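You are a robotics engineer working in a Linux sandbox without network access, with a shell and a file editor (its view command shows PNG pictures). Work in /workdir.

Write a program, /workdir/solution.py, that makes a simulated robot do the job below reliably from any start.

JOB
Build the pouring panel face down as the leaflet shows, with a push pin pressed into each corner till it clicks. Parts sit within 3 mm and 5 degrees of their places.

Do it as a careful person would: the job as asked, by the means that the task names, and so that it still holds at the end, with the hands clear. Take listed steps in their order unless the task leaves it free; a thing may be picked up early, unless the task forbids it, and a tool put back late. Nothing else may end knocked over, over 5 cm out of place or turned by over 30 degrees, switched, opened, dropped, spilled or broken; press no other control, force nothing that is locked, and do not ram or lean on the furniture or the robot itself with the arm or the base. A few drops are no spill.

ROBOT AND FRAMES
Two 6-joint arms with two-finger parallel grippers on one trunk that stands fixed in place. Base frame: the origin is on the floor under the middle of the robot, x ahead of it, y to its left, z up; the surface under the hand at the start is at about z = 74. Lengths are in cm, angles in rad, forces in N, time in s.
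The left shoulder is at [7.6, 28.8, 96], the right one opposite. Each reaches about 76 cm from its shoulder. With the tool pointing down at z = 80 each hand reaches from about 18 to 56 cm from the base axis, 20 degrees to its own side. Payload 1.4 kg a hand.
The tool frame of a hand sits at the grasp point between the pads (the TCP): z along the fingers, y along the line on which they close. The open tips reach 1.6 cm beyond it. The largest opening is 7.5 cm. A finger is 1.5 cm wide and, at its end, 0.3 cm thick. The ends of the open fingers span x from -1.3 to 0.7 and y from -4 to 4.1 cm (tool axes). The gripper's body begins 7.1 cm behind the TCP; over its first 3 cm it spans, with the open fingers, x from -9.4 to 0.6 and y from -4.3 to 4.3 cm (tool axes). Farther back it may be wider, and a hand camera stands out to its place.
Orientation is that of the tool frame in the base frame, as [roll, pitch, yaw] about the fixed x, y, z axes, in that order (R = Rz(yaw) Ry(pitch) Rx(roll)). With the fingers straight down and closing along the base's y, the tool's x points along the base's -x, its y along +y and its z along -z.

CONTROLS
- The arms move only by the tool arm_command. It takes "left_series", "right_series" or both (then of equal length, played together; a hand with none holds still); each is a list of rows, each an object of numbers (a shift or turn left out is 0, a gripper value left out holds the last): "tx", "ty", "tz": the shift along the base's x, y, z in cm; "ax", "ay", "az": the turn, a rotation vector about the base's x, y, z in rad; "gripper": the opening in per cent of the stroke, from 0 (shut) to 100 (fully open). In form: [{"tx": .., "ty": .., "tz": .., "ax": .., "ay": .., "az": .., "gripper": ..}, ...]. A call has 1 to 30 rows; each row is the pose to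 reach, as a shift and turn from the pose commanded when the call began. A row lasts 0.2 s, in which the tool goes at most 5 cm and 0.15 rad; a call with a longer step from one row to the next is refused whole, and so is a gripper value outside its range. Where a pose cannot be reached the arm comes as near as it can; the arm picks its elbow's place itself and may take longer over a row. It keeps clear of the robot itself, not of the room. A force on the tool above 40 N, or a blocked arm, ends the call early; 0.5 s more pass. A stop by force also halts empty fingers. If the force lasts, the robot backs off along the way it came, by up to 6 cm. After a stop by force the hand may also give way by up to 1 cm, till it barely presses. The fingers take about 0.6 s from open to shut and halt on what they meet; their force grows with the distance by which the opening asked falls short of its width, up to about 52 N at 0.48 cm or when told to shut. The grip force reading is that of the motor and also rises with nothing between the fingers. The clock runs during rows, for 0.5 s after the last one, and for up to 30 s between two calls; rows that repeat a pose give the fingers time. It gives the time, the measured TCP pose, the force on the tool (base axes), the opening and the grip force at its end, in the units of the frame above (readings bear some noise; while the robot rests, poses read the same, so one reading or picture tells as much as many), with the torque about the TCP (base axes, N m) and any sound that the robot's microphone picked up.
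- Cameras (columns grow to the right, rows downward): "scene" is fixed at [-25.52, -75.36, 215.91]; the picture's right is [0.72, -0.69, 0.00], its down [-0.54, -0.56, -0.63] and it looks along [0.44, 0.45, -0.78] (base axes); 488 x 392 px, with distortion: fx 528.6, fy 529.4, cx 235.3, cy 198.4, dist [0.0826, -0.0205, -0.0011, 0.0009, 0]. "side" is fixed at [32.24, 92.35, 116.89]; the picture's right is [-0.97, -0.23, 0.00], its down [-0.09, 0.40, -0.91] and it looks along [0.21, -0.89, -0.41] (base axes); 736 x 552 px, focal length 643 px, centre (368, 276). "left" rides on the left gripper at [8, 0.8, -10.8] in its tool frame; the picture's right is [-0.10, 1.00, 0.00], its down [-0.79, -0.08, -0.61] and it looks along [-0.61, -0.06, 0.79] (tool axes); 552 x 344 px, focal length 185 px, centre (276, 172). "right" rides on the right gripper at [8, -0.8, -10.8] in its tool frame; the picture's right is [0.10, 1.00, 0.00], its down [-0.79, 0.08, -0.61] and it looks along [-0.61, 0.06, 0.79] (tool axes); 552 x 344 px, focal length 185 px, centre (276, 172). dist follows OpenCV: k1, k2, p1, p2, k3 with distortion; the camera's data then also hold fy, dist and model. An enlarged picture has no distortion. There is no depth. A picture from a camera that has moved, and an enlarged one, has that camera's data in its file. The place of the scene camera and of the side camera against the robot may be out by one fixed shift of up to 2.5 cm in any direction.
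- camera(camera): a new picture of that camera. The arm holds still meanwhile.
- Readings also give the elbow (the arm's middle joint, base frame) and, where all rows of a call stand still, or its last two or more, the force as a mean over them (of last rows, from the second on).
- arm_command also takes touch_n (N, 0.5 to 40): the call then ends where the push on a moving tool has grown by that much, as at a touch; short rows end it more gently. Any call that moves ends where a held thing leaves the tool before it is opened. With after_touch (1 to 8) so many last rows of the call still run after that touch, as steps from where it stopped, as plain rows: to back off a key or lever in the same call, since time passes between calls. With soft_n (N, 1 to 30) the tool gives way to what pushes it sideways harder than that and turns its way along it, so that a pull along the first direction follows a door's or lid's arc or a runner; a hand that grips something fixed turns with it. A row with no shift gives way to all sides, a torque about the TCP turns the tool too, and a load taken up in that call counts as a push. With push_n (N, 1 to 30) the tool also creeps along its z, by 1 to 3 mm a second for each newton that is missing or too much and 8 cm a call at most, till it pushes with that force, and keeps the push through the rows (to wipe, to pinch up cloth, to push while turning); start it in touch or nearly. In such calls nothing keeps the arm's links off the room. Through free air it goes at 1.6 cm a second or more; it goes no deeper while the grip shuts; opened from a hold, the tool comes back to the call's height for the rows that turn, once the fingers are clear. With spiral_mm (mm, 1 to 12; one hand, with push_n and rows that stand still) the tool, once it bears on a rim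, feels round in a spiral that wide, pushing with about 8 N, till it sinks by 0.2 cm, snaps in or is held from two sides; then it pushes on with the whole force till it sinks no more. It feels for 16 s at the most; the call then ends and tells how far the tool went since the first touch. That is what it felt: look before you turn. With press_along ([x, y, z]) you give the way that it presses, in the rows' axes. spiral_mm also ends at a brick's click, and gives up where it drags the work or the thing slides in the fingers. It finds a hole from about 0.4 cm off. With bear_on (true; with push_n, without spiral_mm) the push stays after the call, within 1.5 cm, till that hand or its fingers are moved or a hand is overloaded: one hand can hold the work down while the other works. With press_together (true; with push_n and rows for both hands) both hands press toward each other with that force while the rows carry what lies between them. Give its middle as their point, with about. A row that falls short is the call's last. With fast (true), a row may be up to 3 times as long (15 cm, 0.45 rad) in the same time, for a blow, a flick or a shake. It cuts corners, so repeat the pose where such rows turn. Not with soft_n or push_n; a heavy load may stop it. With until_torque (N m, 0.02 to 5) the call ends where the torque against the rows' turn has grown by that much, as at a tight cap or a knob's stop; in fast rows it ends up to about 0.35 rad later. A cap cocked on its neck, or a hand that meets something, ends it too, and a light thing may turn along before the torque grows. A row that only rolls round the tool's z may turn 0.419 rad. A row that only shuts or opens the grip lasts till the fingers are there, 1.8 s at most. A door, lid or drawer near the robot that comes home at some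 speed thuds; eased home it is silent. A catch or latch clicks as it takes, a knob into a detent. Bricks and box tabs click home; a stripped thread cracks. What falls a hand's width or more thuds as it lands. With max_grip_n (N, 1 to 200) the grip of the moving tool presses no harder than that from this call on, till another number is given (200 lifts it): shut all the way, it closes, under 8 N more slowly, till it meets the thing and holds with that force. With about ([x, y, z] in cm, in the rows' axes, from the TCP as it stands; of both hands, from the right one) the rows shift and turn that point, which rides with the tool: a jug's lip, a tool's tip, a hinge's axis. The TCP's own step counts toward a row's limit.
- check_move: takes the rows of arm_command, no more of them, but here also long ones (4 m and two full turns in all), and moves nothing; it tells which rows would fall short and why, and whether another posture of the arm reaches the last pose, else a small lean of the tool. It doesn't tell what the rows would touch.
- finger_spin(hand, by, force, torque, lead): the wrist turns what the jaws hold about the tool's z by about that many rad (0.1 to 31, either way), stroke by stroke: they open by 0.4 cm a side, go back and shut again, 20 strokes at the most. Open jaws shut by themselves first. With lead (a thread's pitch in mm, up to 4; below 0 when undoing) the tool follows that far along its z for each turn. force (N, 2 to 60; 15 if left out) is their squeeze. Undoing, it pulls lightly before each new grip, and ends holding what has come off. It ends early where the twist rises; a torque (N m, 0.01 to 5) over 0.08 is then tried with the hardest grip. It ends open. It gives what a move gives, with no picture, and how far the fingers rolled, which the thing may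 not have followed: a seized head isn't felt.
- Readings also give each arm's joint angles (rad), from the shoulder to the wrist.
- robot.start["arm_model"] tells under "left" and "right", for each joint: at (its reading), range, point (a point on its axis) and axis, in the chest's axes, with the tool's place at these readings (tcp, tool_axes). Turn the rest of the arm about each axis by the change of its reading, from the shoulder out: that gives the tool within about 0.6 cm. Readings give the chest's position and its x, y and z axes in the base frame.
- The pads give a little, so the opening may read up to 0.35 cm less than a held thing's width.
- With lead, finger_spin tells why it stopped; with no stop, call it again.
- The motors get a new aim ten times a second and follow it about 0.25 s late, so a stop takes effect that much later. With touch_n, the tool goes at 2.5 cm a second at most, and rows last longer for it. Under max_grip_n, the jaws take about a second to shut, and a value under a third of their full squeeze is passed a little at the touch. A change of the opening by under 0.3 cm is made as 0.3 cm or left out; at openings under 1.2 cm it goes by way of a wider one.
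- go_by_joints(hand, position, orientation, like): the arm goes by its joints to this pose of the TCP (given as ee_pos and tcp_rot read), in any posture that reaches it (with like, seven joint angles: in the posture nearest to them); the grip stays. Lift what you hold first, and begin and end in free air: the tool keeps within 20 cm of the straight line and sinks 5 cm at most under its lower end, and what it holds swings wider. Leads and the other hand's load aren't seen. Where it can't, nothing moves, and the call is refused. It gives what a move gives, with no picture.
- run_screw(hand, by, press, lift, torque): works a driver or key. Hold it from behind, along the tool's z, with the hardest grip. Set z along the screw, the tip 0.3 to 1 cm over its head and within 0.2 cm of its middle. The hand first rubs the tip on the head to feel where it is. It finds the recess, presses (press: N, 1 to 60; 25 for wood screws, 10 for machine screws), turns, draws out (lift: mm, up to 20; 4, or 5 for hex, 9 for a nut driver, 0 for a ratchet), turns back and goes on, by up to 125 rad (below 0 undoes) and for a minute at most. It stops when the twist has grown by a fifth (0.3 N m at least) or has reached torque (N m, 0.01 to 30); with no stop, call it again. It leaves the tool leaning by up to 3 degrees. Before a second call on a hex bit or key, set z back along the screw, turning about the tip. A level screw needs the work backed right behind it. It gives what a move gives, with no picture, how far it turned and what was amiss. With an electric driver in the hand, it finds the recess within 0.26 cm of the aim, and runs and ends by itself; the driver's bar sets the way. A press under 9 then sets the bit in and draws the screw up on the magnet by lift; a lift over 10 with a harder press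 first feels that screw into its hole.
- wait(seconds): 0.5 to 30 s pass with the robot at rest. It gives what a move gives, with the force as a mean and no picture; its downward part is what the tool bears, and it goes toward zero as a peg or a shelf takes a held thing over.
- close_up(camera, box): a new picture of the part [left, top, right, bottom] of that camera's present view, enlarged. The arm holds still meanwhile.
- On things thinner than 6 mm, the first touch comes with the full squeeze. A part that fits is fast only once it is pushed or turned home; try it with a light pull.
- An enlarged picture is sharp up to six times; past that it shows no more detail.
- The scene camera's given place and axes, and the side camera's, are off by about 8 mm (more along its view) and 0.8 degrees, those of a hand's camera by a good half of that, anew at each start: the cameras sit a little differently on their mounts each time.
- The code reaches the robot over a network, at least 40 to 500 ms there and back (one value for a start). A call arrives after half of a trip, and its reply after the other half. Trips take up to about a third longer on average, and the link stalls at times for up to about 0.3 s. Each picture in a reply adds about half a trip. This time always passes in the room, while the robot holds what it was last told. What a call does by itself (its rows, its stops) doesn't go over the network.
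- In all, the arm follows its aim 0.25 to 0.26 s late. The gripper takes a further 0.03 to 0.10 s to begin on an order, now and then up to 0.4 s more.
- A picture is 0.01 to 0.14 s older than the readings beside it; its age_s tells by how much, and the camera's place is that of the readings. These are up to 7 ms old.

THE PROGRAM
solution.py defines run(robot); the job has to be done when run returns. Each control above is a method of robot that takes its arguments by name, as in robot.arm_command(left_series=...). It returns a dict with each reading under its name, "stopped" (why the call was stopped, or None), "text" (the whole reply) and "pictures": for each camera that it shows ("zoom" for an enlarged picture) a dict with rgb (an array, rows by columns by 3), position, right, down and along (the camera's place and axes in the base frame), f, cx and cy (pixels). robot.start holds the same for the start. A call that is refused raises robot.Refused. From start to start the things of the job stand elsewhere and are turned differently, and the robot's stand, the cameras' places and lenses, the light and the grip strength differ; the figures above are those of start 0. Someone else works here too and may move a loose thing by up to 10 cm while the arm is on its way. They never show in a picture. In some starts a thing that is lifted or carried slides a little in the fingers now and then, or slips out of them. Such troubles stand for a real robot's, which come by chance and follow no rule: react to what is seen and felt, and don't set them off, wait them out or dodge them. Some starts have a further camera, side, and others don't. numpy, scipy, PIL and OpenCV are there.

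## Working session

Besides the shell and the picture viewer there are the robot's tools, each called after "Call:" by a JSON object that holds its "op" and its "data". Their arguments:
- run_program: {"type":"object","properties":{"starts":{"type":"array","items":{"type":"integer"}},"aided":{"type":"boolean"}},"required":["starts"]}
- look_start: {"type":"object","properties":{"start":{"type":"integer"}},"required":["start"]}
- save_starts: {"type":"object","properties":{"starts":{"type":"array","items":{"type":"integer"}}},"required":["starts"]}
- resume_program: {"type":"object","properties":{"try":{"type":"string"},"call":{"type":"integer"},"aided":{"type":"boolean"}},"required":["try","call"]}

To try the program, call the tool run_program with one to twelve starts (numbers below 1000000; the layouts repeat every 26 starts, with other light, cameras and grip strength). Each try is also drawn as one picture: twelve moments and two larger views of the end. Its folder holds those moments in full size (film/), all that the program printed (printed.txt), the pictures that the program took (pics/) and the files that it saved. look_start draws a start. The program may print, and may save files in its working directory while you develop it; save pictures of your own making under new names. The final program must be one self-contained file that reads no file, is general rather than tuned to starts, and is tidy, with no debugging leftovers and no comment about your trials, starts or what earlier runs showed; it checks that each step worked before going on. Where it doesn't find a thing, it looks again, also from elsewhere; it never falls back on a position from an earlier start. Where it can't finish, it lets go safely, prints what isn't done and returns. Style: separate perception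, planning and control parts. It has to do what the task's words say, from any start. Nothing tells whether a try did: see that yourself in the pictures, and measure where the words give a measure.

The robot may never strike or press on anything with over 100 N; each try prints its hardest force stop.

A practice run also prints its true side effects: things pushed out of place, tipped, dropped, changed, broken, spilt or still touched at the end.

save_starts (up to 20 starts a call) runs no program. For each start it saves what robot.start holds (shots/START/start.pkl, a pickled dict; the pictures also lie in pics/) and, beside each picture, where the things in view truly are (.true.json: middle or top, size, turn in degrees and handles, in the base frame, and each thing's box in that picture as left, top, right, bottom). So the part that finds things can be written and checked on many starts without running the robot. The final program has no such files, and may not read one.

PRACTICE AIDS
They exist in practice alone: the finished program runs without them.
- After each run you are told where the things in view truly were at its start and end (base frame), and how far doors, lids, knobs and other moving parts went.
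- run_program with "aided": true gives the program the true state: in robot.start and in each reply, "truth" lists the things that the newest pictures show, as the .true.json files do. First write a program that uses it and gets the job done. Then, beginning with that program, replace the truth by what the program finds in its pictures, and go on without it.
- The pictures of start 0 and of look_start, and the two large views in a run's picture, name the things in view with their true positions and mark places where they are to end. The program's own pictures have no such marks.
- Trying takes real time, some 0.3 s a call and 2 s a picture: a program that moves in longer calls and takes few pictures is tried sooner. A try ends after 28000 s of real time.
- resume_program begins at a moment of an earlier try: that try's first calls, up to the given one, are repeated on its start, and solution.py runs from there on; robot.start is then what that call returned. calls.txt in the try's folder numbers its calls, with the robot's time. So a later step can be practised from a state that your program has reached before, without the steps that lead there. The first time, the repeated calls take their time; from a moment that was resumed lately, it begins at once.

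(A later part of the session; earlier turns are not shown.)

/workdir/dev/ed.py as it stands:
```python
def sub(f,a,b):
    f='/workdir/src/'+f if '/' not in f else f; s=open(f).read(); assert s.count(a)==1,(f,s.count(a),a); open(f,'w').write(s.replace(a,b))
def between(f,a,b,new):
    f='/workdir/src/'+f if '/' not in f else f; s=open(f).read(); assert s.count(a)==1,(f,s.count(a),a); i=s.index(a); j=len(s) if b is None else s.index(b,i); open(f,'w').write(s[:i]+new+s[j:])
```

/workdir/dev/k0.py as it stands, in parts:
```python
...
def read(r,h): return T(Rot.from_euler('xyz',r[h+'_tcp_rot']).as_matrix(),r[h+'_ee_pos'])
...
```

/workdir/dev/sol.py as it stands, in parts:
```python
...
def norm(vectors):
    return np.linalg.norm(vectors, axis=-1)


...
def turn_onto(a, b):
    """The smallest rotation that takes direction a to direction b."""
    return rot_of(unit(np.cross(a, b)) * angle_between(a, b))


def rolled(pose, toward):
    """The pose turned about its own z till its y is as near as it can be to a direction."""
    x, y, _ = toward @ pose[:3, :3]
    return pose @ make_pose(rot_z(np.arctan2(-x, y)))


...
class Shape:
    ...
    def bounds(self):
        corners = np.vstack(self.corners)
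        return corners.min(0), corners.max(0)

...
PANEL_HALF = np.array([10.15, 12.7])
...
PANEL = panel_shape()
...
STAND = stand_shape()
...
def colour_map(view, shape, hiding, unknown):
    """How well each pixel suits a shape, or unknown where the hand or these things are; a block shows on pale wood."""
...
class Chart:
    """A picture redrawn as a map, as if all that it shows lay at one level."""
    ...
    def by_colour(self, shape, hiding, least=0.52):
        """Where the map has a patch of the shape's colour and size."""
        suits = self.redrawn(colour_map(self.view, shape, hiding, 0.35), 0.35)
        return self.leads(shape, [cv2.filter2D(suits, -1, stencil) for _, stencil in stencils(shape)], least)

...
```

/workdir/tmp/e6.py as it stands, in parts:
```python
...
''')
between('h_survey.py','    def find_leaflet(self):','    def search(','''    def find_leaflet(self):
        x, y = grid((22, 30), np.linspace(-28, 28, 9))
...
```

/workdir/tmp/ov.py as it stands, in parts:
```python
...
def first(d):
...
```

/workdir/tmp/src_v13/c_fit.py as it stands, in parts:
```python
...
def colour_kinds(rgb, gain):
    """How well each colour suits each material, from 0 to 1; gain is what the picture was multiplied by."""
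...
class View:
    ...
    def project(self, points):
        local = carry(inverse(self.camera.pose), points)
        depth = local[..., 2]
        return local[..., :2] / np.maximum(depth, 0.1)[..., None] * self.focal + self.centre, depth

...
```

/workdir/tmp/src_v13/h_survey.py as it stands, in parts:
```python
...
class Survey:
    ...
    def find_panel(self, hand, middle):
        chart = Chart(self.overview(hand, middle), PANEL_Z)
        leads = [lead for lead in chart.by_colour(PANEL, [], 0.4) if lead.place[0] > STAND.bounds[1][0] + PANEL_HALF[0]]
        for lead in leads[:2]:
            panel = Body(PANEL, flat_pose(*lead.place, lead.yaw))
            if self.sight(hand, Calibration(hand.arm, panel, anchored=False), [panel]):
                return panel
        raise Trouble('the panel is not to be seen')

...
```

View /workdir/tmp/p.png

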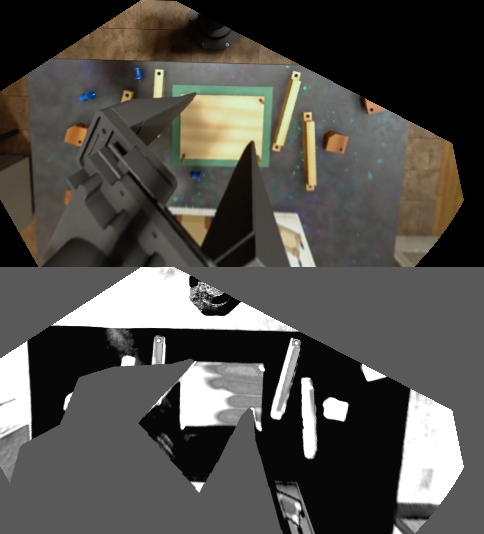

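```bash
cd /workdir; cat > tmp/ov2.py <<'E'
import sys; sys.path.insert(0,'/workdir/tmp')
from ov import *
for d in ['070_start277','067_start233','067_start240','070_start245']:
    h,view,col=first('/workdir/runs/'+d); ch=Chart(view,PANEL_Z); l=[l for l in ch.by_colour(PANEL,[],0.2) if abs(l.place[1])<30][0]
    pts=l.place+np.c_[np.linspace(-6,6,7),np.linspace(0,6,7),np.zeros(7)]; px,_=view.project(pts); px=px.astype(int)
    raw=view.image[px[:,1],px[:,0]]; print(d,view.gain,raw.astype(int).tolist(),colour_kinds(raw*view.gain,view.gain)[:,WOOD].round(2), colour_map(view,PANEL,[],0.35)[px[:,1],px[:,0]])
E
python3 tmp/ov2.py; sed -n 47,98p src/c_fit.py
```

```text
070_start277 [0.98 1.06 1.08] [[225, 203, 148], [225, 209, 156], [225, 208, 158], [224, 194, 135], [224, 217, 171], [224, 203, 146], [224, 216, 168]] [0.62 0.55 0.53 0.93 0.54 0.63 0.54] [0.62 0.55 0.53 0.93 0.54 0.63 0.54]
067_start233 [0.88 0.91 0.93] [[245, 209, 150], [253, 223, 168], [254, 227, 172], [247, 212, 153], [254, 228, 174], [242, 208, 149], [250, 219, 163]] [1.   0.75 0.79 1.   0.82 1.   0.84] [1.   0.75 0.79 1.   0.82 1.   0.84]
067_start240 [0.98 1.12 1.31] [[244, 200, 129], [244, 204, 138], [246, 208, 144], [247, 192, 121], [246, 202, 136], [243, 184, 113], [247, 201, 133]] [0.74 0.73 0.81 1.   0.66 1.   0.7 ] [0.74 0.73 0.81 1.   0.66 1.   0.7 ]
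070_start245 [0.9  0.93 0.96] [[233, 195, 138], [241, 208, 155], [242, 212, 159], [238, 201, 145], [242, 215, 165], [237, 201, 146], [243, 219, 169]] [1.   0.86 0.77 1.   0.63 1.   0.57] [1.   0.86 0.77 1.   0.63 1.   0.57]
class View:
    """One picture without distortion; several may share a camera."""

    def __init__(self, picture, camera, gain=1.0):
        self.camera = camera
        self.focal = picture['f']
        self.centre = np.array([picture['cx'], picture['cy']]) - 0.5
        self.image = cv2.GaussianBlur(np.float32(picture['rgb']), (0, 0), 0.7)
        self.gain = np.float32(gain)
        self.size = np.array(self.image.shape[1::-1])

    def shrunk(self, times):
        rgb = cv2.resize(self.image, None, fx=1 / times, fy=1 / times, interpolation=cv2.INTER_AREA)
        cx, cy = (self.centre + 0.5) / times
        return View(dict(rgb=rgb, f=self.focal / times, cx=cx, cy=cy), self.camera, self.gain)

    def project(self, points):
        local = carry(inverse(self.camera.pose), points)
        depth = local[..., 2]
        return local[..., :2] / np.maximum(depth, 0.1)[..., None] * self.focal + self.centre, depth

    def rays(self, pixels):
        flat = (np.asarray(pixels, float) - self.centre) / self.focal
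        return np.concatenate([flat, np.ones(flat.shape[:-1] + (1,))], -1) @ self.camera.pose[:3, :3].T

    def on_level(self, pixels, height):
        rays, eye = self.rays(pixels), self.camera.pose[:3, 3]
        return eye + rays * ((height - eye[2]) / np.minimum(rays[..., 2], -1e-3))[..., None]

    def inside(self, pixels, margin=0):
        return np.all((pixels >= margin) & (pixels <= self.size - 1 - margin), axis=-1)

    def colours(self, pixels):
        """The colours at pixels, an array of rows by columns by 2, with the camera's cast taken out."""
        rgb = cv2.remap(self.image, np.float32(pixels), None, cv2.INTER_LINEAR, borderMode=cv2.BORDER_REPLICATE)
        return rgb * self.gain

    def cover(self, bodies, margin=0):
        """The part of the picture that the bodies take up, with a margin in pixels."""
        mask = np.zeros(self.size[::-1], np.uint8)
        for body in bodies:
            for corners in body.shape.corners:
                local = carry(inverse(self.camera.pose) @ body.pose, corners)
                front, behind = local[local[:, 2] >= NEAREST, None], local[None, local[:, 2] < NEAREST]
                cuts = front + (behind - front) * (front[..., 2:] - NEAREST) / (front[..., 2:] - behind[..., 2:])
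                local = np.vstack([front[:, 0], cuts.reshape(-1, 3)])
                if len(local):
                    pixels = local[:, :2] / local[:, 2:] * self.focal + self.centre
                    cv2.fillConvexPoly(mask, cv2.convexHull(np.int32(np.clip(pixels, -3e4, 3e4).round())), 1)
        return cv2.dilate(mask, np.ones((2 * margin + 1,) * 2))
```

```bash
cd /workdir; python3 - <<'E'
import sys; sys.path.insert(0,'dev')
from ed import *
sub('h_survey.py','''        leads = [lead for lead in chart.by_colour(PANEL, [], 0.4) if lead.place[0] > STAND.bounds[1][0] + PANEL_HALF[0]]
''','''        leads = [lead for lead in chart.by_colour(PANEL, [], 0.4)
                 if norm(lead.place[:2] - middle) < 35 and lead.place[0] > STAND.bounds[1][0] + PANEL_HALF[0]]
''')
E
cat dev/build.py; python3 dev/build.py final; wc solution.py; awk 'length>120{print FILENAME": "FNR}' solution.py; grep -n "DEBUG\|open(\|import " solution.py; cat > tmp/unused.py <<'E'
import ast,re,collections
s=open('/workdir/solution.py').read(); t=ast.parse(s)
words=collections.Counter(re.findall(r'[A-Za-z_]\w*',s))
for n in ast.walk(t):
    if isinstance(n,(ast.FunctionDef,ast.ClassDef)) and words[n.name]<2: print('def',n.name)
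    if isinstance(n,ast.Name) and isinstance(n.ctx,ast.Store) and words[n.id]<2: print('name',n.id,n.lineno)
    if isinstance(n,ast.Attribute) and isinstance(n.ctx,ast.Store) and words[n.attr]<2: print('attr',n.attr)
    if isinstance(n,ast.FunctionDef):
        st={x.id for x in ast.walk(n) if isinstance(x,ast.Name) and isinstance(x.ctx,ast.Store)}|{a.arg for a in n.args.args}
        ld={x.id for x in ast.walk(n) if isinstance(x,ast.Name) and isinstance(x.ctx,ast.Load)}
        u=st-ld-{'_','self'}
        if u: print('local',n.name,u)
E
python3 tmp/unused.py
```

```text
import glob,sys,re
src=''.join(open(f).read() for f in sorted(glob.glob('/workdir/src/*.py')))
open('/workdir/dev/sol.py','w').write(src+'\n\ndef DEBUG(*args):\n    pass\n')
if len(sys.argv)>1:
    if sys.argv[1]=='final': open('/workdir/solution.py','w').write(re.sub(r'(?m)^ *DEBUG\(.*\n','',src))
    else: open('/workdir/solution.py','w').write(f'import os; os.environ["OMP_NUM_THREADS"]=os.environ["OPENBLAS_NUM_THREADS"]="1"\nimport sys; sys.path.insert(0,"/workdir/dev")\nfrom {sys.argv[1]} import run\n')
  2804  16175 135239 solution.py
12:import collections
13:import contextlib
14:import functools
15:import itertools
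17:import cv2
18:import numpy as np
19:from scipy.linalg import eigh
20:from scipy.ndimage import grey_erosion
21:from scipy.optimize import least_squares, linprog
22:from scipy.spatial import ConvexHull
23:from scipy.spatial.transform import Rotation
def turn_onto
```

```bash
cd /workdir; grep -n "turn_onto" -r src dev/*.py | grep -v sol.py; python3 - <<'E'
import sys; sys.path.insert(0,'dev')
from ed import *
between('a_base.py','def turn_onto(a, b):','def rolled(','')
E
python3 dev/build.py final; python3 tmp/unused.py; python3 -c "import solution"; rm -rf __pycache__; rm -rf tmp/src_v13; cp -r src tmp/src_v13; cp solution.py tmp/final_v13.py; ls runs | sed -E 's/.*start//' | sort -n | uniq | tr '\n' ' '; df -h /workdir | tail -1
```

```text
src/a_base.py:121:def turn_onto(a, b):
0 replay 1 4 7 8 9 12 13 14 17 18 19 20 22 28 29 31 32 36 37 38 39 40 41 43 45 46 50 53 56 57 58 59 60 63 67 68 69 70 72 73 76 77 78 79 82 85 86 87 91 94 95 96 98 99 100 101 102 103 106 107 109 110 115 119 121 123 129 131 136 137 138 140 142 144 146 148 150 151 156 158 159 160 161 165 167 169 171 173 175 178 200 201 202 203 204 205 208 209 210 211 212 213 214 215 216 217 218 219 220 221 222 223 224 225 226 227 228 229 230 231 232 233 234 235 236 237 238 239 240 241 242 243 244 245 246 247 248 249 250 251 253 277 279 303 /dev/vda        252G   17G   66G  20% /
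```

Call:
{"op": "run_program", "data": {"starts": [252,254,255,256,257,258,259,260,261,262,263,264]}}

```text
start 252: the program ran to its end; ended at 1319 s after 995 calls; force stops 0; side effects: none; picture: runs/071_start252/film.png
truly, at the start (base frame, cm): long bar middle [60.7, 18.8, 75.0], turned -97.0 degrees; short bar middle [41.0, -8.9, 75.0], turned -1.0 degrees; long bar middle [53.3, 46.4, 75.0], turned -130.0 degrees; short bar middle [40.0, -32.7, 75.0], turned 177.0 degrees; corner block middle [38.2, 39.8, 74.9], turned 27.0 degrees; corner block middle [38.9, 60.1, 74.9], turned 83.0 degrees; corner block middle [36.6, -22.9, 74.9], turned -78.0 degrees; corner block middle [47.4, -16.9, 74.9], turned 77.0 degrees; blue push pin middle [25.5, -10.1, 75.2], turned -159.0 degrees; blue push pin middle [61.0, 1.9, 75.2], turned -134.0 degrees; blue push pin middle [55.7, -32.6, 75.2], turned -118.0 degrees; blue push pin middle [34.2, -15.6, 75.2], turned -110.0 degrees; birch panel middle [42.0, 12.0, 75.9], turned -90.0 degrees
truly, at the end (base frame, cm): long bar middle [33.0, 12.4, 75.9], turned -91.0 degrees; short bar middle [41.9, 0.7, 75.9], turned -1.0 degrees; long bar middle [51.0, 12.1, 75.9], turned 89.0 degrees; short bar middle [42.2, 23.8, 75.9], turned -1.0 degrees; corner block middle [49.2, 2.2, 76.4], turned -90.0 degrees; corner block middle [49.5, 22.1, 76.4], turned -1.0 degrees; corner block middle [34.5, 2.4, 76.4], turned 179.0 degrees; corner block middle [34.7, 22.2, 76.4], turned 89.0 degrees; blue push pin middle [33.2, 23.9, 78.4], turned -154.0 degrees; blue push pin middle [51.1, 23.6, 78.4], turned -135.0 degrees; blue push pin middle [32.9, 0.9, 78.4], turned -66.0 degrees; blue push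 pin middle [50.8, 0.6, 78.4], turned -176.0 degrees
Setback: a push pin is not to be seen on its seat.

start 254: the program ran to its end; ended at 1468 s after 1170 calls; force stops 0; side effects: none; picture: runs/071_start254/film.png
truly, at the start (base frame, cm): long bar middle [47.6, 28.4, 75.0], turned -9.0 degrees; short bar middle [47.3, -13.9, 75.0], turned 1.0 degrees; long bar middle [58.4, 36.6, 75.0], turned 175.0 degrees; short bar middle [50.6, -19.4, 75.0], turned 5.0 degrees; corner block middle [53.9, 51.7, 74.9], turned 38.0 degrees; corner block middle [44.6, 47.5, 74.9], turned 25.0 degrees; corner block middle [39.0, -26.5, 74.9], turned 88.0 degrees; corner block middle [76.8, -25.3, 74.9], turned 89.0 degrees; blue push pin middle [55.9, -28.1, 75.2], turned -103.0 degrees; blue push pin middle [66.6, 13.4, 75.2], turned 1.0 degrees; blue push pin middle [59.0, -41.7, 75.2], turned -51.0 degrees; blue push pin middle [42.0, -37.5, 75.2], turned -137.0 degrees
truly, at the end (base frame, cm): long bar middle [39.8, 6.1, 75.9], turned -90.0 degrees; short bar middle [48.8, 17.6, 75.9], turned 0.0 degrees; long bar middle [57.7, 6.0, 75.9], turned 90.0 degrees; short bar middle [48.7, -5.5, 75.9], turned 0.0 degrees; corner block middle [56.1, -3.9, 76.4], turned -90.0 degrees; corner block middle [56.1, 16.0, 76.4], turned -1.0 degrees; corner block middle [41.4, -3.8, 76.4], turned -180.0 degrees; corner block middle [41.4, 16.0, 76.4], turned 90.0 degrees; blue push pin middle [39.8, 17.6, 78.4], turned -155.0 degrees; blue push pin middle [57.7, 17.5, 78.4], turned -141.0 degrees; blue push pin middle [39.8, -5.4, 78.4], turned -168.0 degrees; blue push pin middle [57.7, -5.5, 78.4], turned -162.0 degrees

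start 255: the program ran to its end; ended at 1729 s after 950 calls; force stops 0; side effects: none; picture: runs/071_start255/film.png
truly, at the start (base frame, cm): long bar middle [42.2, 28.3, 75.0], turned -2.0 degrees; short bar middle [30.8, -7.5, 75.0], turned 89.0 degrees; long bar middle [53.2, 45.1, 75.0], turned 91.0 degrees; short bar middle [46.7, -16.1, 75.0], turned 154.0 degrees; corner block middle [37.5, 36.2, 74.9], turned 55.0 degrees; corner block middle [61.9, 34.3, 74.9], turned 64.0 degrees; corner block middle [34.0, -28.6, 74.9], turned -93.0 degrees; corner block middle [55.4, -37.7, 74.9], turned 28.0 degrees; blue push pin middle [67.6, -20.4, 75.2], turned -22.0 degrees; blue push pin middle [68.3, -28.5, 75.2], turned 169.0 degrees; blue push pin middle [43.2, -33.4, 75.2], turned -85.0 degrees; blue push pin middle [45.9, -26.0, 75.2], turned -158.0 degrees; birch panel middle [47.0, 7.0, 75.9], turned -90.0 degrees
truly, at the end (base frame, cm): long bar middle [36.2, 6.9, 75.9], turned -90.0 degrees; short bar middle [45.1, 18.4, 75.9], turned -179.0 degrees; long bar middle [54.2, 6.9, 75.9], turned -90.0 degrees; short bar middle [45.3, -4.7, 75.9], turned -180.0 degrees; corner block middle [52.5, 16.8, 76.4], turned 1.0 degrees; corner block middle [37.7, 16.7, 76.4], turned 90.0 degrees; corner block middle [52.6, -3.0, 76.4], turned -89.0 degrees; corner block middle [37.9, -3.1, 76.4], turned -179.0 degrees; blue push pin middle [36.3, -4.7, 78.4], turned -105.0 degrees; blue push pin middle [54.0, 18.4, 78.4], turned -164.0 degrees; blue push pin middle [36.2, 18.3, 78.4], turned -157.0 degrees; blue push pin middle [54.2, -4.6, 78.4], turned 177.0 degrees
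Setback: a corner block is not where it was.

start 256: the program ran to its end; ended at 2105 s after 1331 calls; force stops 0; side effects: none; picture: runs/071_start256/film.png
truly, at the start (base frame, cm): long bar middle [63.5, 29.9, 75.0], turned 177.0 degrees; short bar middle [46.3, -12.4, 75.0], turned 169.0 degrees; long bar middle [43.1, 43.8, 75.0], turned -84.0 degrees; short bar middle [48.2, -20.9, 75.0], turned -1.0 degrees; corner block middle [51.8, 54.6, 74.9], turned -104.0 degrees; corner block middle [56.3, 45.6, 74.9], turned -172.0 degrees; corner block middle [74.7, -24.9, 74.9], turned -143.0 degrees; corner block middle [46.3, -29.4, 74.9], turned -89.0 degrees; blue push pin middle [52.8, -39.0, 75.2], turned -56.0 degrees; blue push pin middle [36.4, -27.2, 75.2], turned 146.0 degrees; blue push pin middle [67.5, -9.8, 75.2], turned -125.0 degrees; blue push pin middle [41.3, -39.4, 75.2], turned 173.0 degrees; birch panel middle [52.0, 7.0, 75.9], turned -90.0 degrees
truly, at the end (base frame, cm): long bar middle [57.0, 6.7, 75.9], turned 89.0 degrees; short bar middle [48.3, 18.5, 75.9], turned 179.0 degrees; long bar middle [39.0, 7.2, 75.9], turned 89.0 degrees; short bar middle [47.7, -4.6, 75.9], turned -2.0 degrees; corner block middle [40.4, -2.8, 76.4], turned 179.0 degrees; corner block middle [55.6, 16.7, 76.4], turned -2.0 degrees; corner block middle [40.9, 17.1, 76.4], turned 88.0 degrees; corner block middle [55.1, -3.2, 76.4], turned -91.0 degrees; blue push pin middle [39.3, 18.7, 78.4], turned 159.0 degrees; blue push pin middle [57.2, 18.2, 78.4], turned -151.0 degrees; blue push pin middle [38.7, -4.4, 78.4], turned -53.0 degrees; blue push pin middle [56.7, -4.8, 78.4], turned 135.0 degrees
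Setback: the short bar does not go on its dowel.
Setback: the push pin does not go on its dowel.

start 257: the program ran to its end; ended at 1761 s after 963 calls; force stops 0; side effects: none; picture: runs/071_start257/film.png
truly, at the start (base frame, cm): long bar middle [43.3, 21.1, 75.0], turned 1.0 degrees; short bar middle [30.8, -14.0, 75.0], turned 91.0 degrees; long bar middle [40.7, 49.7, 75.0], turned 28.0 degrees; short bar middle [49.5, -31.4, 75.0], turned 18.0 degrees; corner block middle [44.3, 32.9, 74.9], turned 147.0 degrees; corner block middle [65.3, 37.3, 74.9], turned -124.0 degrees; corner block middle [58.7, -49.4, 74.9], turned -78.0 degrees; corner block middle [71.2, -35.2, 74.9], turned -98.0 degrees; blue push pin middle [33.9, -32.4, 75.2], turned -156.0 degrees; blue push pin middle [34.4, -42.2, 75.2], turned -106.0 degrees; blue push pin middle [65.3, -1.4, 75.2], turned 112.0 degrees; blue push pin middle [65.6, -20.6, 75.2], turned -47.0 degrees; birch panel middle [47.0, 2.0, 75.9], turned -90.0 degrees
truly, at the end (base frame, cm): long bar middle [38.2, 1.9, 75.9], turned -90.0 degrees; short bar middle [47.3, -9.5, 75.9], turned 0.0 degrees; long bar middle [56.1, 2.0, 75.9], turned -90.0 degrees; short bar middle [47.2, 13.5, 75.9], turned 0.0 degrees; corner block middle [39.8, 11.9, 76.4], turned 90.0 degrees; corner block middle [54.6, -7.9, 76.4], turned -90.0 degrees; corner block middle [39.9, -8.0, 76.4], turned 180.0 degrees; corner block middle [54.5, 12.0, 76.4], turned 0.0 degrees; blue push pin middle [38.2, 13.5, 78.4], turned 164.0 degrees; blue push pin middle [38.3, -9.5, 78.4], turned -87.0 degrees; blue push pin middle [56.2, -9.5, 78.4], turned -177.0 degrees; blue push pin middle [56.1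, 13.5, 78.4], turned -167.0 degrees

start 258: the program ran to its end; ended at 1713 s after 1018 calls; force stops 0; side effects: none; picture: runs/071_start258/film.png
truly, at the start (base frame, cm): long bar middle [52.5, 25.6, 75.0], turned -164.0 degrees; short bar middle [42.3, -19.2, 75.0], turned 2.0 degrees; long bar middle [24.2, 14.8, 75.0], turned -94.0 degrees; short bar middle [41.9, -24.9, 75.0], turned 180.0 degrees; corner block middle [32.8, 45.1, 74.9], turned 13.0 degrees; corner block middle [27.2, 33.3, 74.9], turned 78.0 degrees; corner block middle [29.9, -42.9, 74.9], turned 28.0 degrees; corner block middle [39.4, -47.0, 74.9], turned 88.0 degrees; blue push pin middle [28.3, -20.1, 75.2], turned 173.0 degrees; blue push pin middle [61.5, 0.3, 75.2], turned 135.0 degrees; blue push pin middle [38.7, -35.6, 75.2], turned -112.0 degrees; blue push pin middle [72.1, -26.8, 75.2], turned 51.0 degrees; birch panel middle [42.0, 2.0, 75.9], turned -90.0 degrees
truly, at the end (base frame, cm): long bar middle [33.0, 2.0, 75.9], turned 90.0 degrees; short bar middle [42.1, 13.6, 75.9], turned 0.0 degrees; long bar middle [51.0, 2.0, 75.9], turned -90.0 degrees; short bar middle [41.9, -9.5, 75.9], turned 180.0 degrees; corner block middle [49.4, 12.0, 76.4], turned 0.0 degrees; corner block middle [34.6, 12.0, 76.4], turned 89.0 degrees; corner block middle [34.6, -7.9, 76.4], turned 180.0 degrees; corner block middle [49.4, -8.0, 76.4], turned -90.0 degrees; blue push pin middle [51.0, 13.5, 78.4], turned -165.0 degrees; blue push pin middle [33.0, -9.4, 78.4], turned 62.0 degrees; blue push pin middle [33.1, 13.6, 78.4], turned -146.0 degrees; blue push pin middle [50.9, -9.5, 78.4], turned -166.0 degrees

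start 259: the program ran to its end; ended at 1847 s after 1085 calls; force stops 0; side effects: none; picture: runs/071_start259/film.png
truly, at the start (base frame, cm): long bar middle [30.4, 28.3, 75.0], turned 98.0 degrees; short bar middle [30.8, -3.5, 75.0], turned 75.0 degrees; long bar middle [47.8, 39.0, 75.0], turned 163.0 degrees; short bar middle [36.4, -30.7, 75.0], turned -83.0 degrees; corner block middle [69.4, 44.6, 74.9], turned 39.0 degrees; corner block middle [64.5, 27.6, 74.9], turned -113.0 degrees; corner block middle [44.7, -10.2, 74.9], turned -151.0 degrees; corner block middle [51.8, -20.1, 74.9], turned -110.0 degrees; blue push pin middle [64.8, 13.1, 75.2], turned -173.0 degrees; blue push pin middle [64.5, -27.3, 75.2], turned 168.0 degrees; blue push pin middle [56.7, -39.4, 75.2], turned -62.0 degrees; blue push pin middle [66.7, 3.6, 75.2], turned 124.0 degrees; birch panel middle [47.0, 12.0, 75.9], turned -90.0 degrees
truly, at the end (base frame, cm): long bar middle [36.8, 12.4, 75.9], turned 90.0 degrees; short bar middle [45.8, 24.0, 75.9], turned 180.0 degrees; long bar middle [54.8, 12.4, 75.9], turned 90.0 degrees; short bar middle [45.7, 0.9, 75.9], turned 180.0 degrees; corner block middle [38.4, 22.3, 76.4], turned 90.0 degrees; corner block middle [53.2, 22.3, 76.4], turned 0.0 degrees; corner block middle [53.1, 2.5, 76.4], turned -90.0 degrees; corner block middle [38.4, 2.5, 76.4], turned 180.0 degrees; blue push pin middle [54.7, 23.9, 78.4], turned -172.0 degrees; blue push pin middle [36.8, 1.0, 78.4], turned -164.0 degrees; blue push pin middle [36.8, 23.9, 78.4], turned -146.0 degrees; blue push pin middle [54.7, 0.9, 78.4], turned -40.0 degrees
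Setback: a short bar is not where it was.

start 260: the program ran to its end; ended at 2269 s after 1424 calls; force stops 0; side effects: none; picture: runs/071_start260/film.png
truly, at the start (base frame, cm): long bar middle [48.2, 25.6, 75.0], turned -2.0 degrees; short bar middle [46.8, -15.7, 75.0], turned -10.0 degrees; long bar middle [31.2, 22.4, 75.0], turned -84.0 degrees; short bar middle [42.4, -22.8, 75.0], turned 173.0 degrees; corner block middle [40.2, 48.9, 74.9], turned -85.0 degrees; corner block middle [48.1, 35.8, 74.9], turned 115.0 degrees; corner block middle [40.4, -34.1, 74.9], turned 173.0 degrees; corner block middle [63.6, -6.9, 74.9], turned -136.0 degrees; blue push pin middle [80.3, -24.5, 75.2], turned 36.0 degrees; blue push pin middle [49.7, -37.0, 75.2], turned -102.0 degrees; blue push pin middle [62.1, -37.1, 75.2], turned -127.0 degrees; blue push pin middle [50.1, -29.1, 75.2], turned -92.0 degrees; birch panel middle [47.0, 7.0, 75.9], turned -90.0 degrees
truly, at the end (base frame, cm): long bar middle [56.0, 6.9, 75.9], turned -90.0 degrees; short bar middle [47.0, 18.5, 75.9], turned 0.0 degrees; long bar middle [38.0, 7.0, 75.9], turned -90.0 degrees; short bar middle [46.9, -4.6, 75.9], turned 180.0 degrees; corner block middle [54.4, 16.8, 76.4], turned 0.0 degrees; corner block middle [39.7, 16.9, 76.4], turned 90.0 degrees; corner block middle [54.3, -3.0, 76.4], turned -90.0 degrees; corner block middle [39.6, -2.9, 76.4], turned 180.0 degrees; blue push pin middle [55.9, 18.4, 78.4], turned -85.0 degrees; blue push pin middle [55.9, -4.6, 78.4], turned -112.0 degrees; blue push pin middle [38.0, -4.6, 78.4], turned -92.0 degrees; blue push pin middle [38.0, 18.5, 78.4], turned -165.0 degrees
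Setback: the right arm was stopped: stopped in row 13 (right hand): the held thing left the tool; the commanded pose is now the measured one.
Setback: the right arm was stopped: stopped in row 7 (right hand): the held thing left the tool; the commanded pose is now the measured one.
Setback: a short bar is not where it was.

start 261: the program ran to its end; ended at 1284 s after 944 calls; force stops 0; side effects: none; picture: runs/071_start261/film.png
truly, at the start (base frame, cm): long bar middle [48.4, 22.4, 75.0], turned -1.0 degrees; short bar middle [46.9, -17.4, 75.0], turned 0.0 degrees; long bar middle [51.5, 27.5, 75.0], turned 4.0 degrees; short bar middle [45.7, -40.9, 75.0], turned 173.0 degrees; corner block middle [33.3, 48.3, 74.9], turned 162.0 degrees; corner block middle [42.6, 38.5, 74.9], turned 29.0 degrees; corner block middle [36.9, -29.3, 74.9], turned -94.0 degrees; corner block middle [46.3, -23.4, 74.9], turned 91.0 degrees; blue push pin middle [64.7, -9.6, 75.2], turned 160.0 degrees; blue push pin middle [31.9, -20.0, 75.2], turned 172.0 degrees; blue push pin middle [55.0, -26.6, 75.2], turned -48.0 degrees; blue push pin middle [65.9, -35.1, 75.2], turned 6.0 degrees; birch panel middle [47.0, 2.0, 75.9], turned -90.0 degrees
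truly, at the end (base frame, cm): long bar middle [38.2, 2.0, 75.9], turned -90.0 degrees; short bar middle [47.1, -9.5, 75.9], turned 0.0 degrees; long bar middle [56.1, 2.0, 75.9], turned -90.0 degrees; short bar middle [47.1, 13.5, 75.9], turned 180.0 degrees; corner block middle [39.8, 11.9, 76.4], turned 90.0 degrees; corner block middle [54.5, 11.9, 76.4], turned -1.0 degrees; corner block middle [54.5, -7.9, 76.4], turned -90.0 degrees; corner block middle [39.8, -7.9, 76.4], turned -180.0 degrees; blue push pin middle [38.2, -9.5, 78.4], turned 164.0 degrees; blue push pin middle [56.1, -9.5, 78.4], turned 170.0 degrees; blue push pin middle [38.2, 13.5, 78.4], turned 165.0 degrees; blue push pin middle [56.1, 13.5, 78.4], turned -73.0 degrees
Setback: a long bar is not where it was.

start 262: the program ran to its end; ended at 2928 s after 1851 calls; force stops 0; side effects: none; picture: runs/071_start262/film.png
truly, at the start (base frame, cm): long bar middle [51.4, 27.4, 75.0], turned 4.0 degrees; short bar middle [43.9, -14.9, 75.0], turned 0.0 degrees; long bar middle [44.1, 32.9, 75.0], turned 3.0 degrees; short bar middle [47.9, -32.2, 75.0], turned 64.0 degrees; corner block middle [61.6, 40.9, 74.9], turned -149.0 degrees; corner block middle [43.6, 54.8, 74.9], turned 65.0 degrees; corner block middle [33.6, -28.7, 74.9], turned 109.0 degrees; corner block middle [65.9, -42.2, 74.9], turned 102.0 degrees; blue push pin middle [71.1, -16.2, 75.2], turned -154.0 degrees; blue push pin middle [63.9, -2.4, 75.2], turned 150.0 degrees; blue push pin middle [72.2, -22.4, 75.2], turned -144.0 degrees; blue push pin middle [58.4, -38.5, 75.2], turned -99.0 degrees; birch panel middle [47.0, 7.0, 75.9], turned -90.0 degrees
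truly, at the end (base frame, cm): long bar middle [53.9, 7.0, 75.9], turned -91.0 degrees; short bar middle [45.2, 18.7, 75.9], turned -1.0 degrees; long bar middle [35.9, 7.4, 75.9], turned -91.0 degrees; short bar middle [44.6, -4.3, 75.9], turned -2.0 degrees; corner block middle [37.7, 17.2, 76.4], turned 89.0 degrees; corner block middle [52.5, 16.9, 76.4], turned -1.0 degrees; corner block middle [37.2, -2.5, 76.4], turned 180.0 degrees; corner block middle [52.1, -3.0, 76.4], turned -91.0 degrees; blue push pin middle [35.7, -4.1, 78.4], turned -54.0 degrees; blue push pin middle [54.1, 18.5, 78.4], turned -165.0 degrees; blue push pin middle [53.6, -4.6, 78.4], turned -175.0 degrees; blue push pin middle [36.2, 18.9, 78.4], turned -79.0 degrees
Setback: a push pin is not where it was.
Setback: the push pin does not go on its dowel.
Setback: a push pin is not where it was.
Setback: the fingers do not get down to the push pin.
Setback: the fingers have not got the pin to press it.
Setback: a push pin is not to be seen on its seat.
Setback: a push pin is not where it was.
Setback: the left arm was stopped: stopped in row 2 (left hand): the arm was blocked; the commanded pose is now the measured one.
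Setback: the left arm was stopped: stopped in row 2 (left hand): the arm was blocked; the commanded pose is now the measured one.
Setback: the left arm was stopped: stopped in row 2 (left hand): the arm was blocked; the commanded pose is now the measured one.
Setback: the left arm was stopped: stopped in row 2 (left hand): the arm was blocked; the commanded pose is now the measured one.
Setback: the right arm was stopped: stopped in row 2 (right hand): the arm was blocked; the commanded pose is now the measured one.
Setback: the right arm was stopped: stopped in row 2 (right hand): the arm was blocked; the commanded pose is now the measured one.
Setback: the right arm was stopped: stopped in row 2 (right hand): the arm was blocked; the commanded pose is now the measured one.
Setback: the right arm was stopped: stopped in row 2 (right hand): the arm was blocked; the commanded pose is now the measured one.
Setback: the push pin does not go on its dowel.
Setback: the panel is not where it was.
Setback: a corner block is not to be seen on its seat.
Setback: a corner block does not sit right.
Setback: a corner block is not where it was.

start 263: the program ran to its end; ended at 1409 s after 943 calls; force stops 0; side effects: none; picture: runs/071_start263/film.png
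truly, at the start (base frame, cm): long bar middle [47.0, 37.5, 75.0], turned 0.0 degrees; short bar middle [47.7, -7.9, 75.0], turned 24.0 degrees; long bar middle [43.0, 47.0, 75.0], turned 6.0 degrees; short bar middle [29.6, 3.4, 75.0], turned 98.0 degrees; corner block middle [33.6, 61.1, 74.9], turned 40.0 degrees; corner block middle [31.4, 30.9, 74.9], turned -123.0 degrees; corner block middle [69.7, -4.2, 74.9], turned -180.0 degrees; corner block middle [58.6, -30.4, 74.9], turned 6.0 degrees; blue push pin middle [66.0, 19.6, 75.2], turned 145.0 degrees; blue push pin middle [68.4, -21.0, 75.2], turned -72.0 degrees; blue push pin middle [50.8, -21.4, 75.2], turned -67.0 degrees; blue push pin middle [39.5, -24.9, 75.2], turned 146.0 degrees; birch panel middle [47.0, 17.0, 75.9], turned -90.0 degrees
truly, at the end (base frame, cm): long bar middle [38.3, 16.9, 75.9], turned -90.0 degrees; short bar middle [47.4, 5.4, 75.9], turned 0.0 degrees; long bar middle [56.2, 17.0, 75.9], turned -89.0 degrees; short bar middle [47.2, 28.5, 75.9], turned -180.0 degrees; corner block middle [54.6, 27.0, 76.4], turned 0.0 degrees; corner block middle [39.9, 26.9, 76.4], turned 91.0 degrees; corner block middle [54.7, 7.1, 76.4], turned -88.0 degrees; corner block middle [40.1, 7.0, 76.4], turned -180.0 degrees; blue push pin middle [56.4, 5.5, 78.4], turned -174.0 degrees; blue push pin middle [38.5, 5.4, 78.4], turned -169.0 degrees; blue push pin middle [56.1, 28.6, 78.4], turned -164.0 degrees; blue push pin middle [38.3, 28.4, 78.4], turned -169.0 degrees
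Setback: a short bar is not where it was.

start 264: the program ran to its end; ended at 1475 s after 937 calls; force stops 0; side effects: none; picture: runs/071_start264/film.png
truly, at the start (base frame, cm): long bar middle [39.5, 32.9, 75.0], turned -1.0 degrees; short bar middle [40.1, -9.3, 75.0], turned -4.0 degrees; long bar middle [47.7, 40.0, 75.0], turned -168.0 degrees; short bar middle [41.1, -15.1, 75.0], turned 1.0 degrees; corner block middle [56.4, 50.3, 74.9], turned 140.0 degrees; corner block middle [29.3, 56.9, 74.9], turned -168.0 degrees; corner block middle [41.8, -28.8, 74.9], turned 16.0 degrees; corner block middle [52.6, -33.5, 74.9], turned 76.0 degrees; blue push pin middle [37.8, -6.6, 75.2], turned -104.0 degrees; blue push pin middle [53.5, -23.0, 75.4], turned 163.0 degrees; blue push pin middle [56.7, -2.4, 75.2], turned 166.0 degrees; blue push pin middle [69.8, -22.9, 75.2], turned -9.0 degrees; birch panel middle [42.0, 12.0, 75.9], turned -90.0 degrees
truly, at the end (base frame, cm): long bar middle [33.1, 11.9, 75.9], turned -89.0 degrees; short bar middle [41.9, 23.5, 75.9], turned 1.0 degrees; long bar middle [51.0, 12.0, 75.9], turned 91.0 degrees; short bar middle [42.2, 0.4, 75.9], turned 1.0 degrees; corner block middle [34.6, 21.8, 76.4], turned 91.0 degrees; corner block middle [49.3, 21.9, 76.4], turned 1.0 degrees; corner block middle [34.8, 2.0, 76.4], turned -179.0 degrees; corner block middle [49.6, 2.2, 76.4], turned -89.0 degrees; blue push pin middle [33.2, 0.4, 78.4], turned 12.0 degrees; blue push pin middle [32.9, 23.4, 78.4], turned -84.0 degrees; blue push pin middle [50.9, 23.6, 78.4], turned -163.0 degrees; blue push pin middle [51.1, 0.6, 78.4], turned -131.0 degrees
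Setback: a push pin is not where it was.
```

```bash
cd /workdir; cat tmp/raw.py; grep -n -i "block\|stop\|snap\|thud\|heard" runs/071_start262/calls.txt | head -40; tail -3 runs/071_start262/calls.txt; ls runs/071_start262 runs/071_start262/film; ls runs/071_start262/pics | grep png | tail -150 | tr '\n' ' '
```

```text
"""raw.py run from to [cols] [every]: montage of the raw pictures of a run between calls"""
import sys,glob,os,cv2,numpy as np
run,a,b=sys.argv[1],int(sys.argv[2]),int(sys.argv[3]); cols=int(sys.argv[4]) if len(sys.argv)>4 else 4; ev=int(sys.argv[5]) if len(sys.argv)>5 else 1
d=f'/workdir/runs/{run}'
calls=[l.split() for l in open(d+'/calls.txt')]
pc=[c for c in calls if c[3] in('camera','close_up')]
fs=sorted((f for f in glob.glob(d+'/pics/*.png') if not os.path.basename(f).startswith('000_')),key=lambda f:int(os.path.basename(f).split('_')[0]))
print(len(pc),len(fs))
w=1400//cols; h=w*344//552; ims=[]
for c,f in zip(pc,fs):
    if a<=int(c[0])<=b:
        im=cv2.resize(cv2.imread(f),(w,h),interpolation=cv2.INTER_AREA); cv2.putText(im,c[0],(3,14),0,0.5,(0,255,255),1); ims.append(im)
ims=ims[::ev][:cols*6]
while len(ims)%cols: ims.append(0*ims[0])
cv2.imwrite('/workdir/tmp/p.png',np.vstack([np.hstack(ims[i:i+cols]) for i in range(0,len(ims),cols)]))
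1849 2920.2 s close_up
1850 2926.3 s arm_command
1851 2927.6 s arm_command
runs/071_start262:
calls.txt
film
film.png
pics
printed.txt
solution.py

runs/071_start262/film:
00_0s.png
01_59s.png
02_149s.png
03_262s.png
04_404s.png
05_773s.png
06_951s.png
07_1304s.png
08_1606s.png
09_1982s.png
10_2706s.png
11_2928s.png
356_zoom.png 361_zoom.png 362_zoom.png 364_zoom.png 366_zoom.png 378_zoom.png 381_zoom.png 391_zoom.png 393_zoom.png 407_zoom.png 409_zoom.png 418_zoom.png 421_zoom.png 423_zoom.png 438_zoom.png 440_zoom.png 450_zoom.png 452_zoom.png 454_zoom.png 472_zoom.png 474_zoom.png 483_zoom.png 485_right.png 486_zoom.png 490_zoom.png 492_zoom.png 509_zoom.png 511_zoom.png 512_zoom.png 515_zoom.png 516_zoom.png 528_zoom.png 529_zoom.png 533_zoom.png 534_zoom.png 536_zoom.png 538_zoom.png 551_zoom.png 553_zoom.png 554_zoom.png 558_zoom.png 568_zoom.png 576_zoom.png 581_zoom.png 586_zoom.png 590_zoom.png 591_zoom.png 595_zoom.png 597_zoom.png 609_zoom.png 611_zoom.png 612_zoom.png 615_zoom.png 625_zoom.png 630_zoom.png 635_zoom.png 640_zoom.png 644_zoom.png 645_zoom.png 647_zoom.png 649_zoom.png 661_zoom.png 664_zoom.png 665_zoom.png 668_zoom.png 678_zoom.png 682_zoom.png 687_zoom.png 691_zoom.png 692_zoom.png 695_zoom.png 697_zoom.png 710_zoom.png 712_zoom.png 713_zoom.png 716_zoom.png 725_zoom.png 729_zoom.png 734_zoom.png 739_zoom.png 743_zoom.png 744_zoom.png 748_zoom.png 750_zoom.png 762_zoom.png 765_zoom.png 766_zoom.png 770_zoom.png 783_zoom.png 790_zoom.png 808_zoom.png 814_zoom.png 829_zoom.png 834_zoom.png 861_zoom.png 873_zoom.png 877_zoom.png 887_right.png 889_zoom.png 891_right.png 892_zoom.png 894_right.png 895_zoom.png 896_zoom.png 898_right.png 899_zoom.png 901_right.png 902_zoom.png 903_zoom.png 904_zoom.png 906_right.png 907_zoom.png 910_left.png 912_left.png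 913_zoom.png 915_zoom.png 917_left.png 918_zoom.png 920_left.png 921_zoom.png 922_zoom.png 923_zoom.png 924_zoom.png 925_zoom.png 928_zoom.png 930_right.png 931_zoom.png 932_zoom.png 933_zoom.png 934_zoom.png 935_zoom.png 936_zoom.png 939_right.png 940_zoom.png 941_zoom.png 945_right.png 946_zoom.png 947_zoom.png 949_right.png 950_zoom.png 951_zoom.png 952_zoom.png 954_right.png 955_zoom.png 959_zoom.png 961_zoom.png 974_zoom.png 976_zoom.png 989_zoom.png 991_zoom.png 
```

View /workdir/runs/071_start262/film.png

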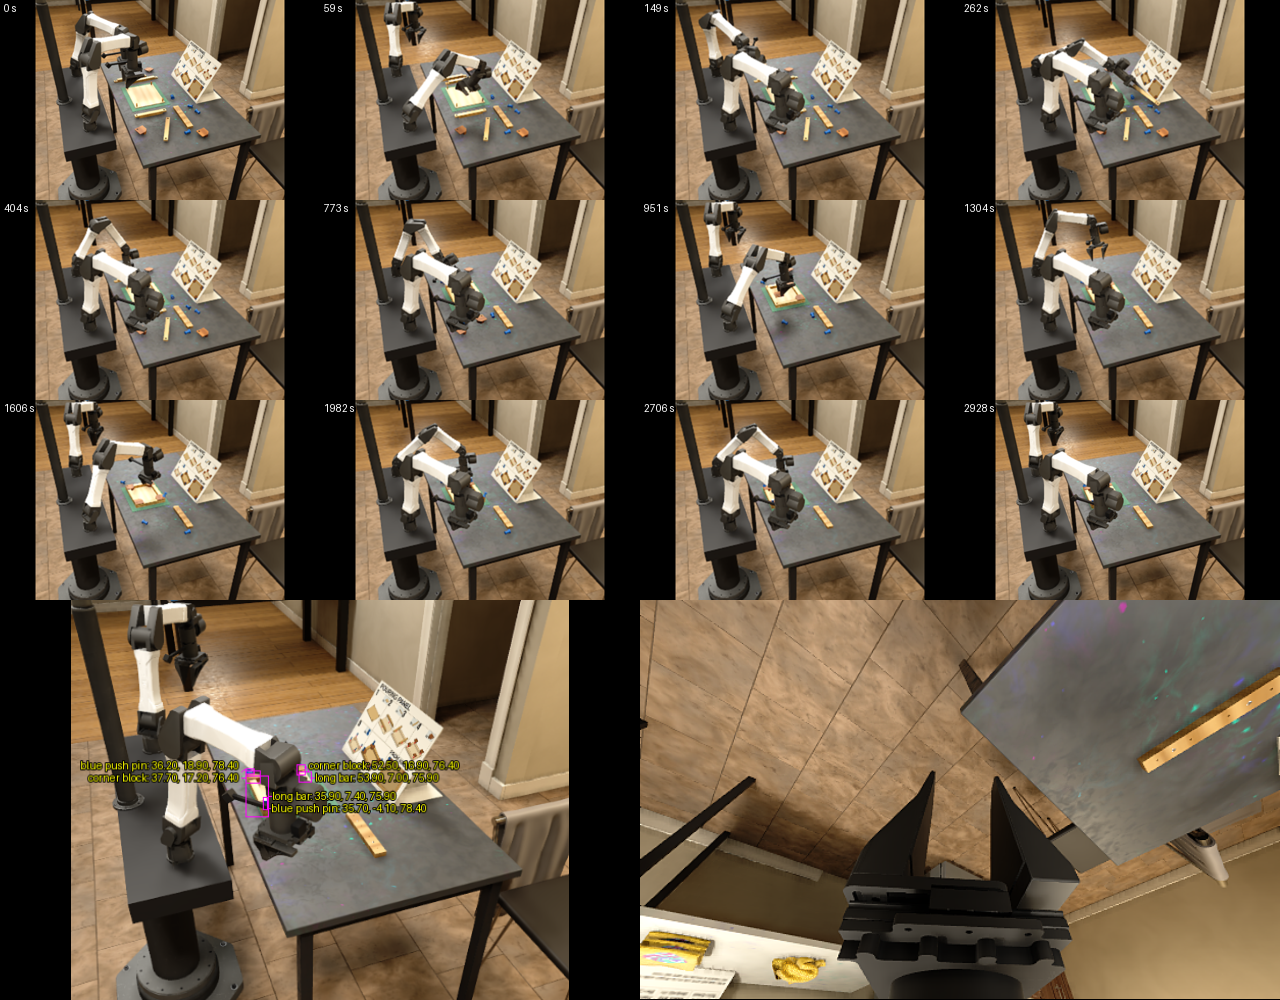

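```bash
cd /workdir; python3 tmp/raw.py 071_start262 680 1010 7 2; cp tmp/p.png tmp/p1.png; python3 tmp/raw.py 071_start262 1010 1460 7 2; cp tmp/p.png tmp/p2.png;  python3 tmp/raw.py 071_start262 1460 1851 7 2; cp tmp/p.png tmp/p3.png; grep -n go_by runs/071_start262/calls.txt
```

```text
457 457
457 457
457 457
1239:1239 2049.7 s go_by_joints
1250:1250 2064.7 s go_by_joints
1261:1261 2081.6 s go_by_joints
1271:1271 2096.5 s go_by_joints
1403:1403 2287.1 s go_by_joints
1415:1415 2303.9 s go_by_joints
1427:1427 2319.8 s go_by_joints
1441:1441 2338.2 s go_by_joints
```

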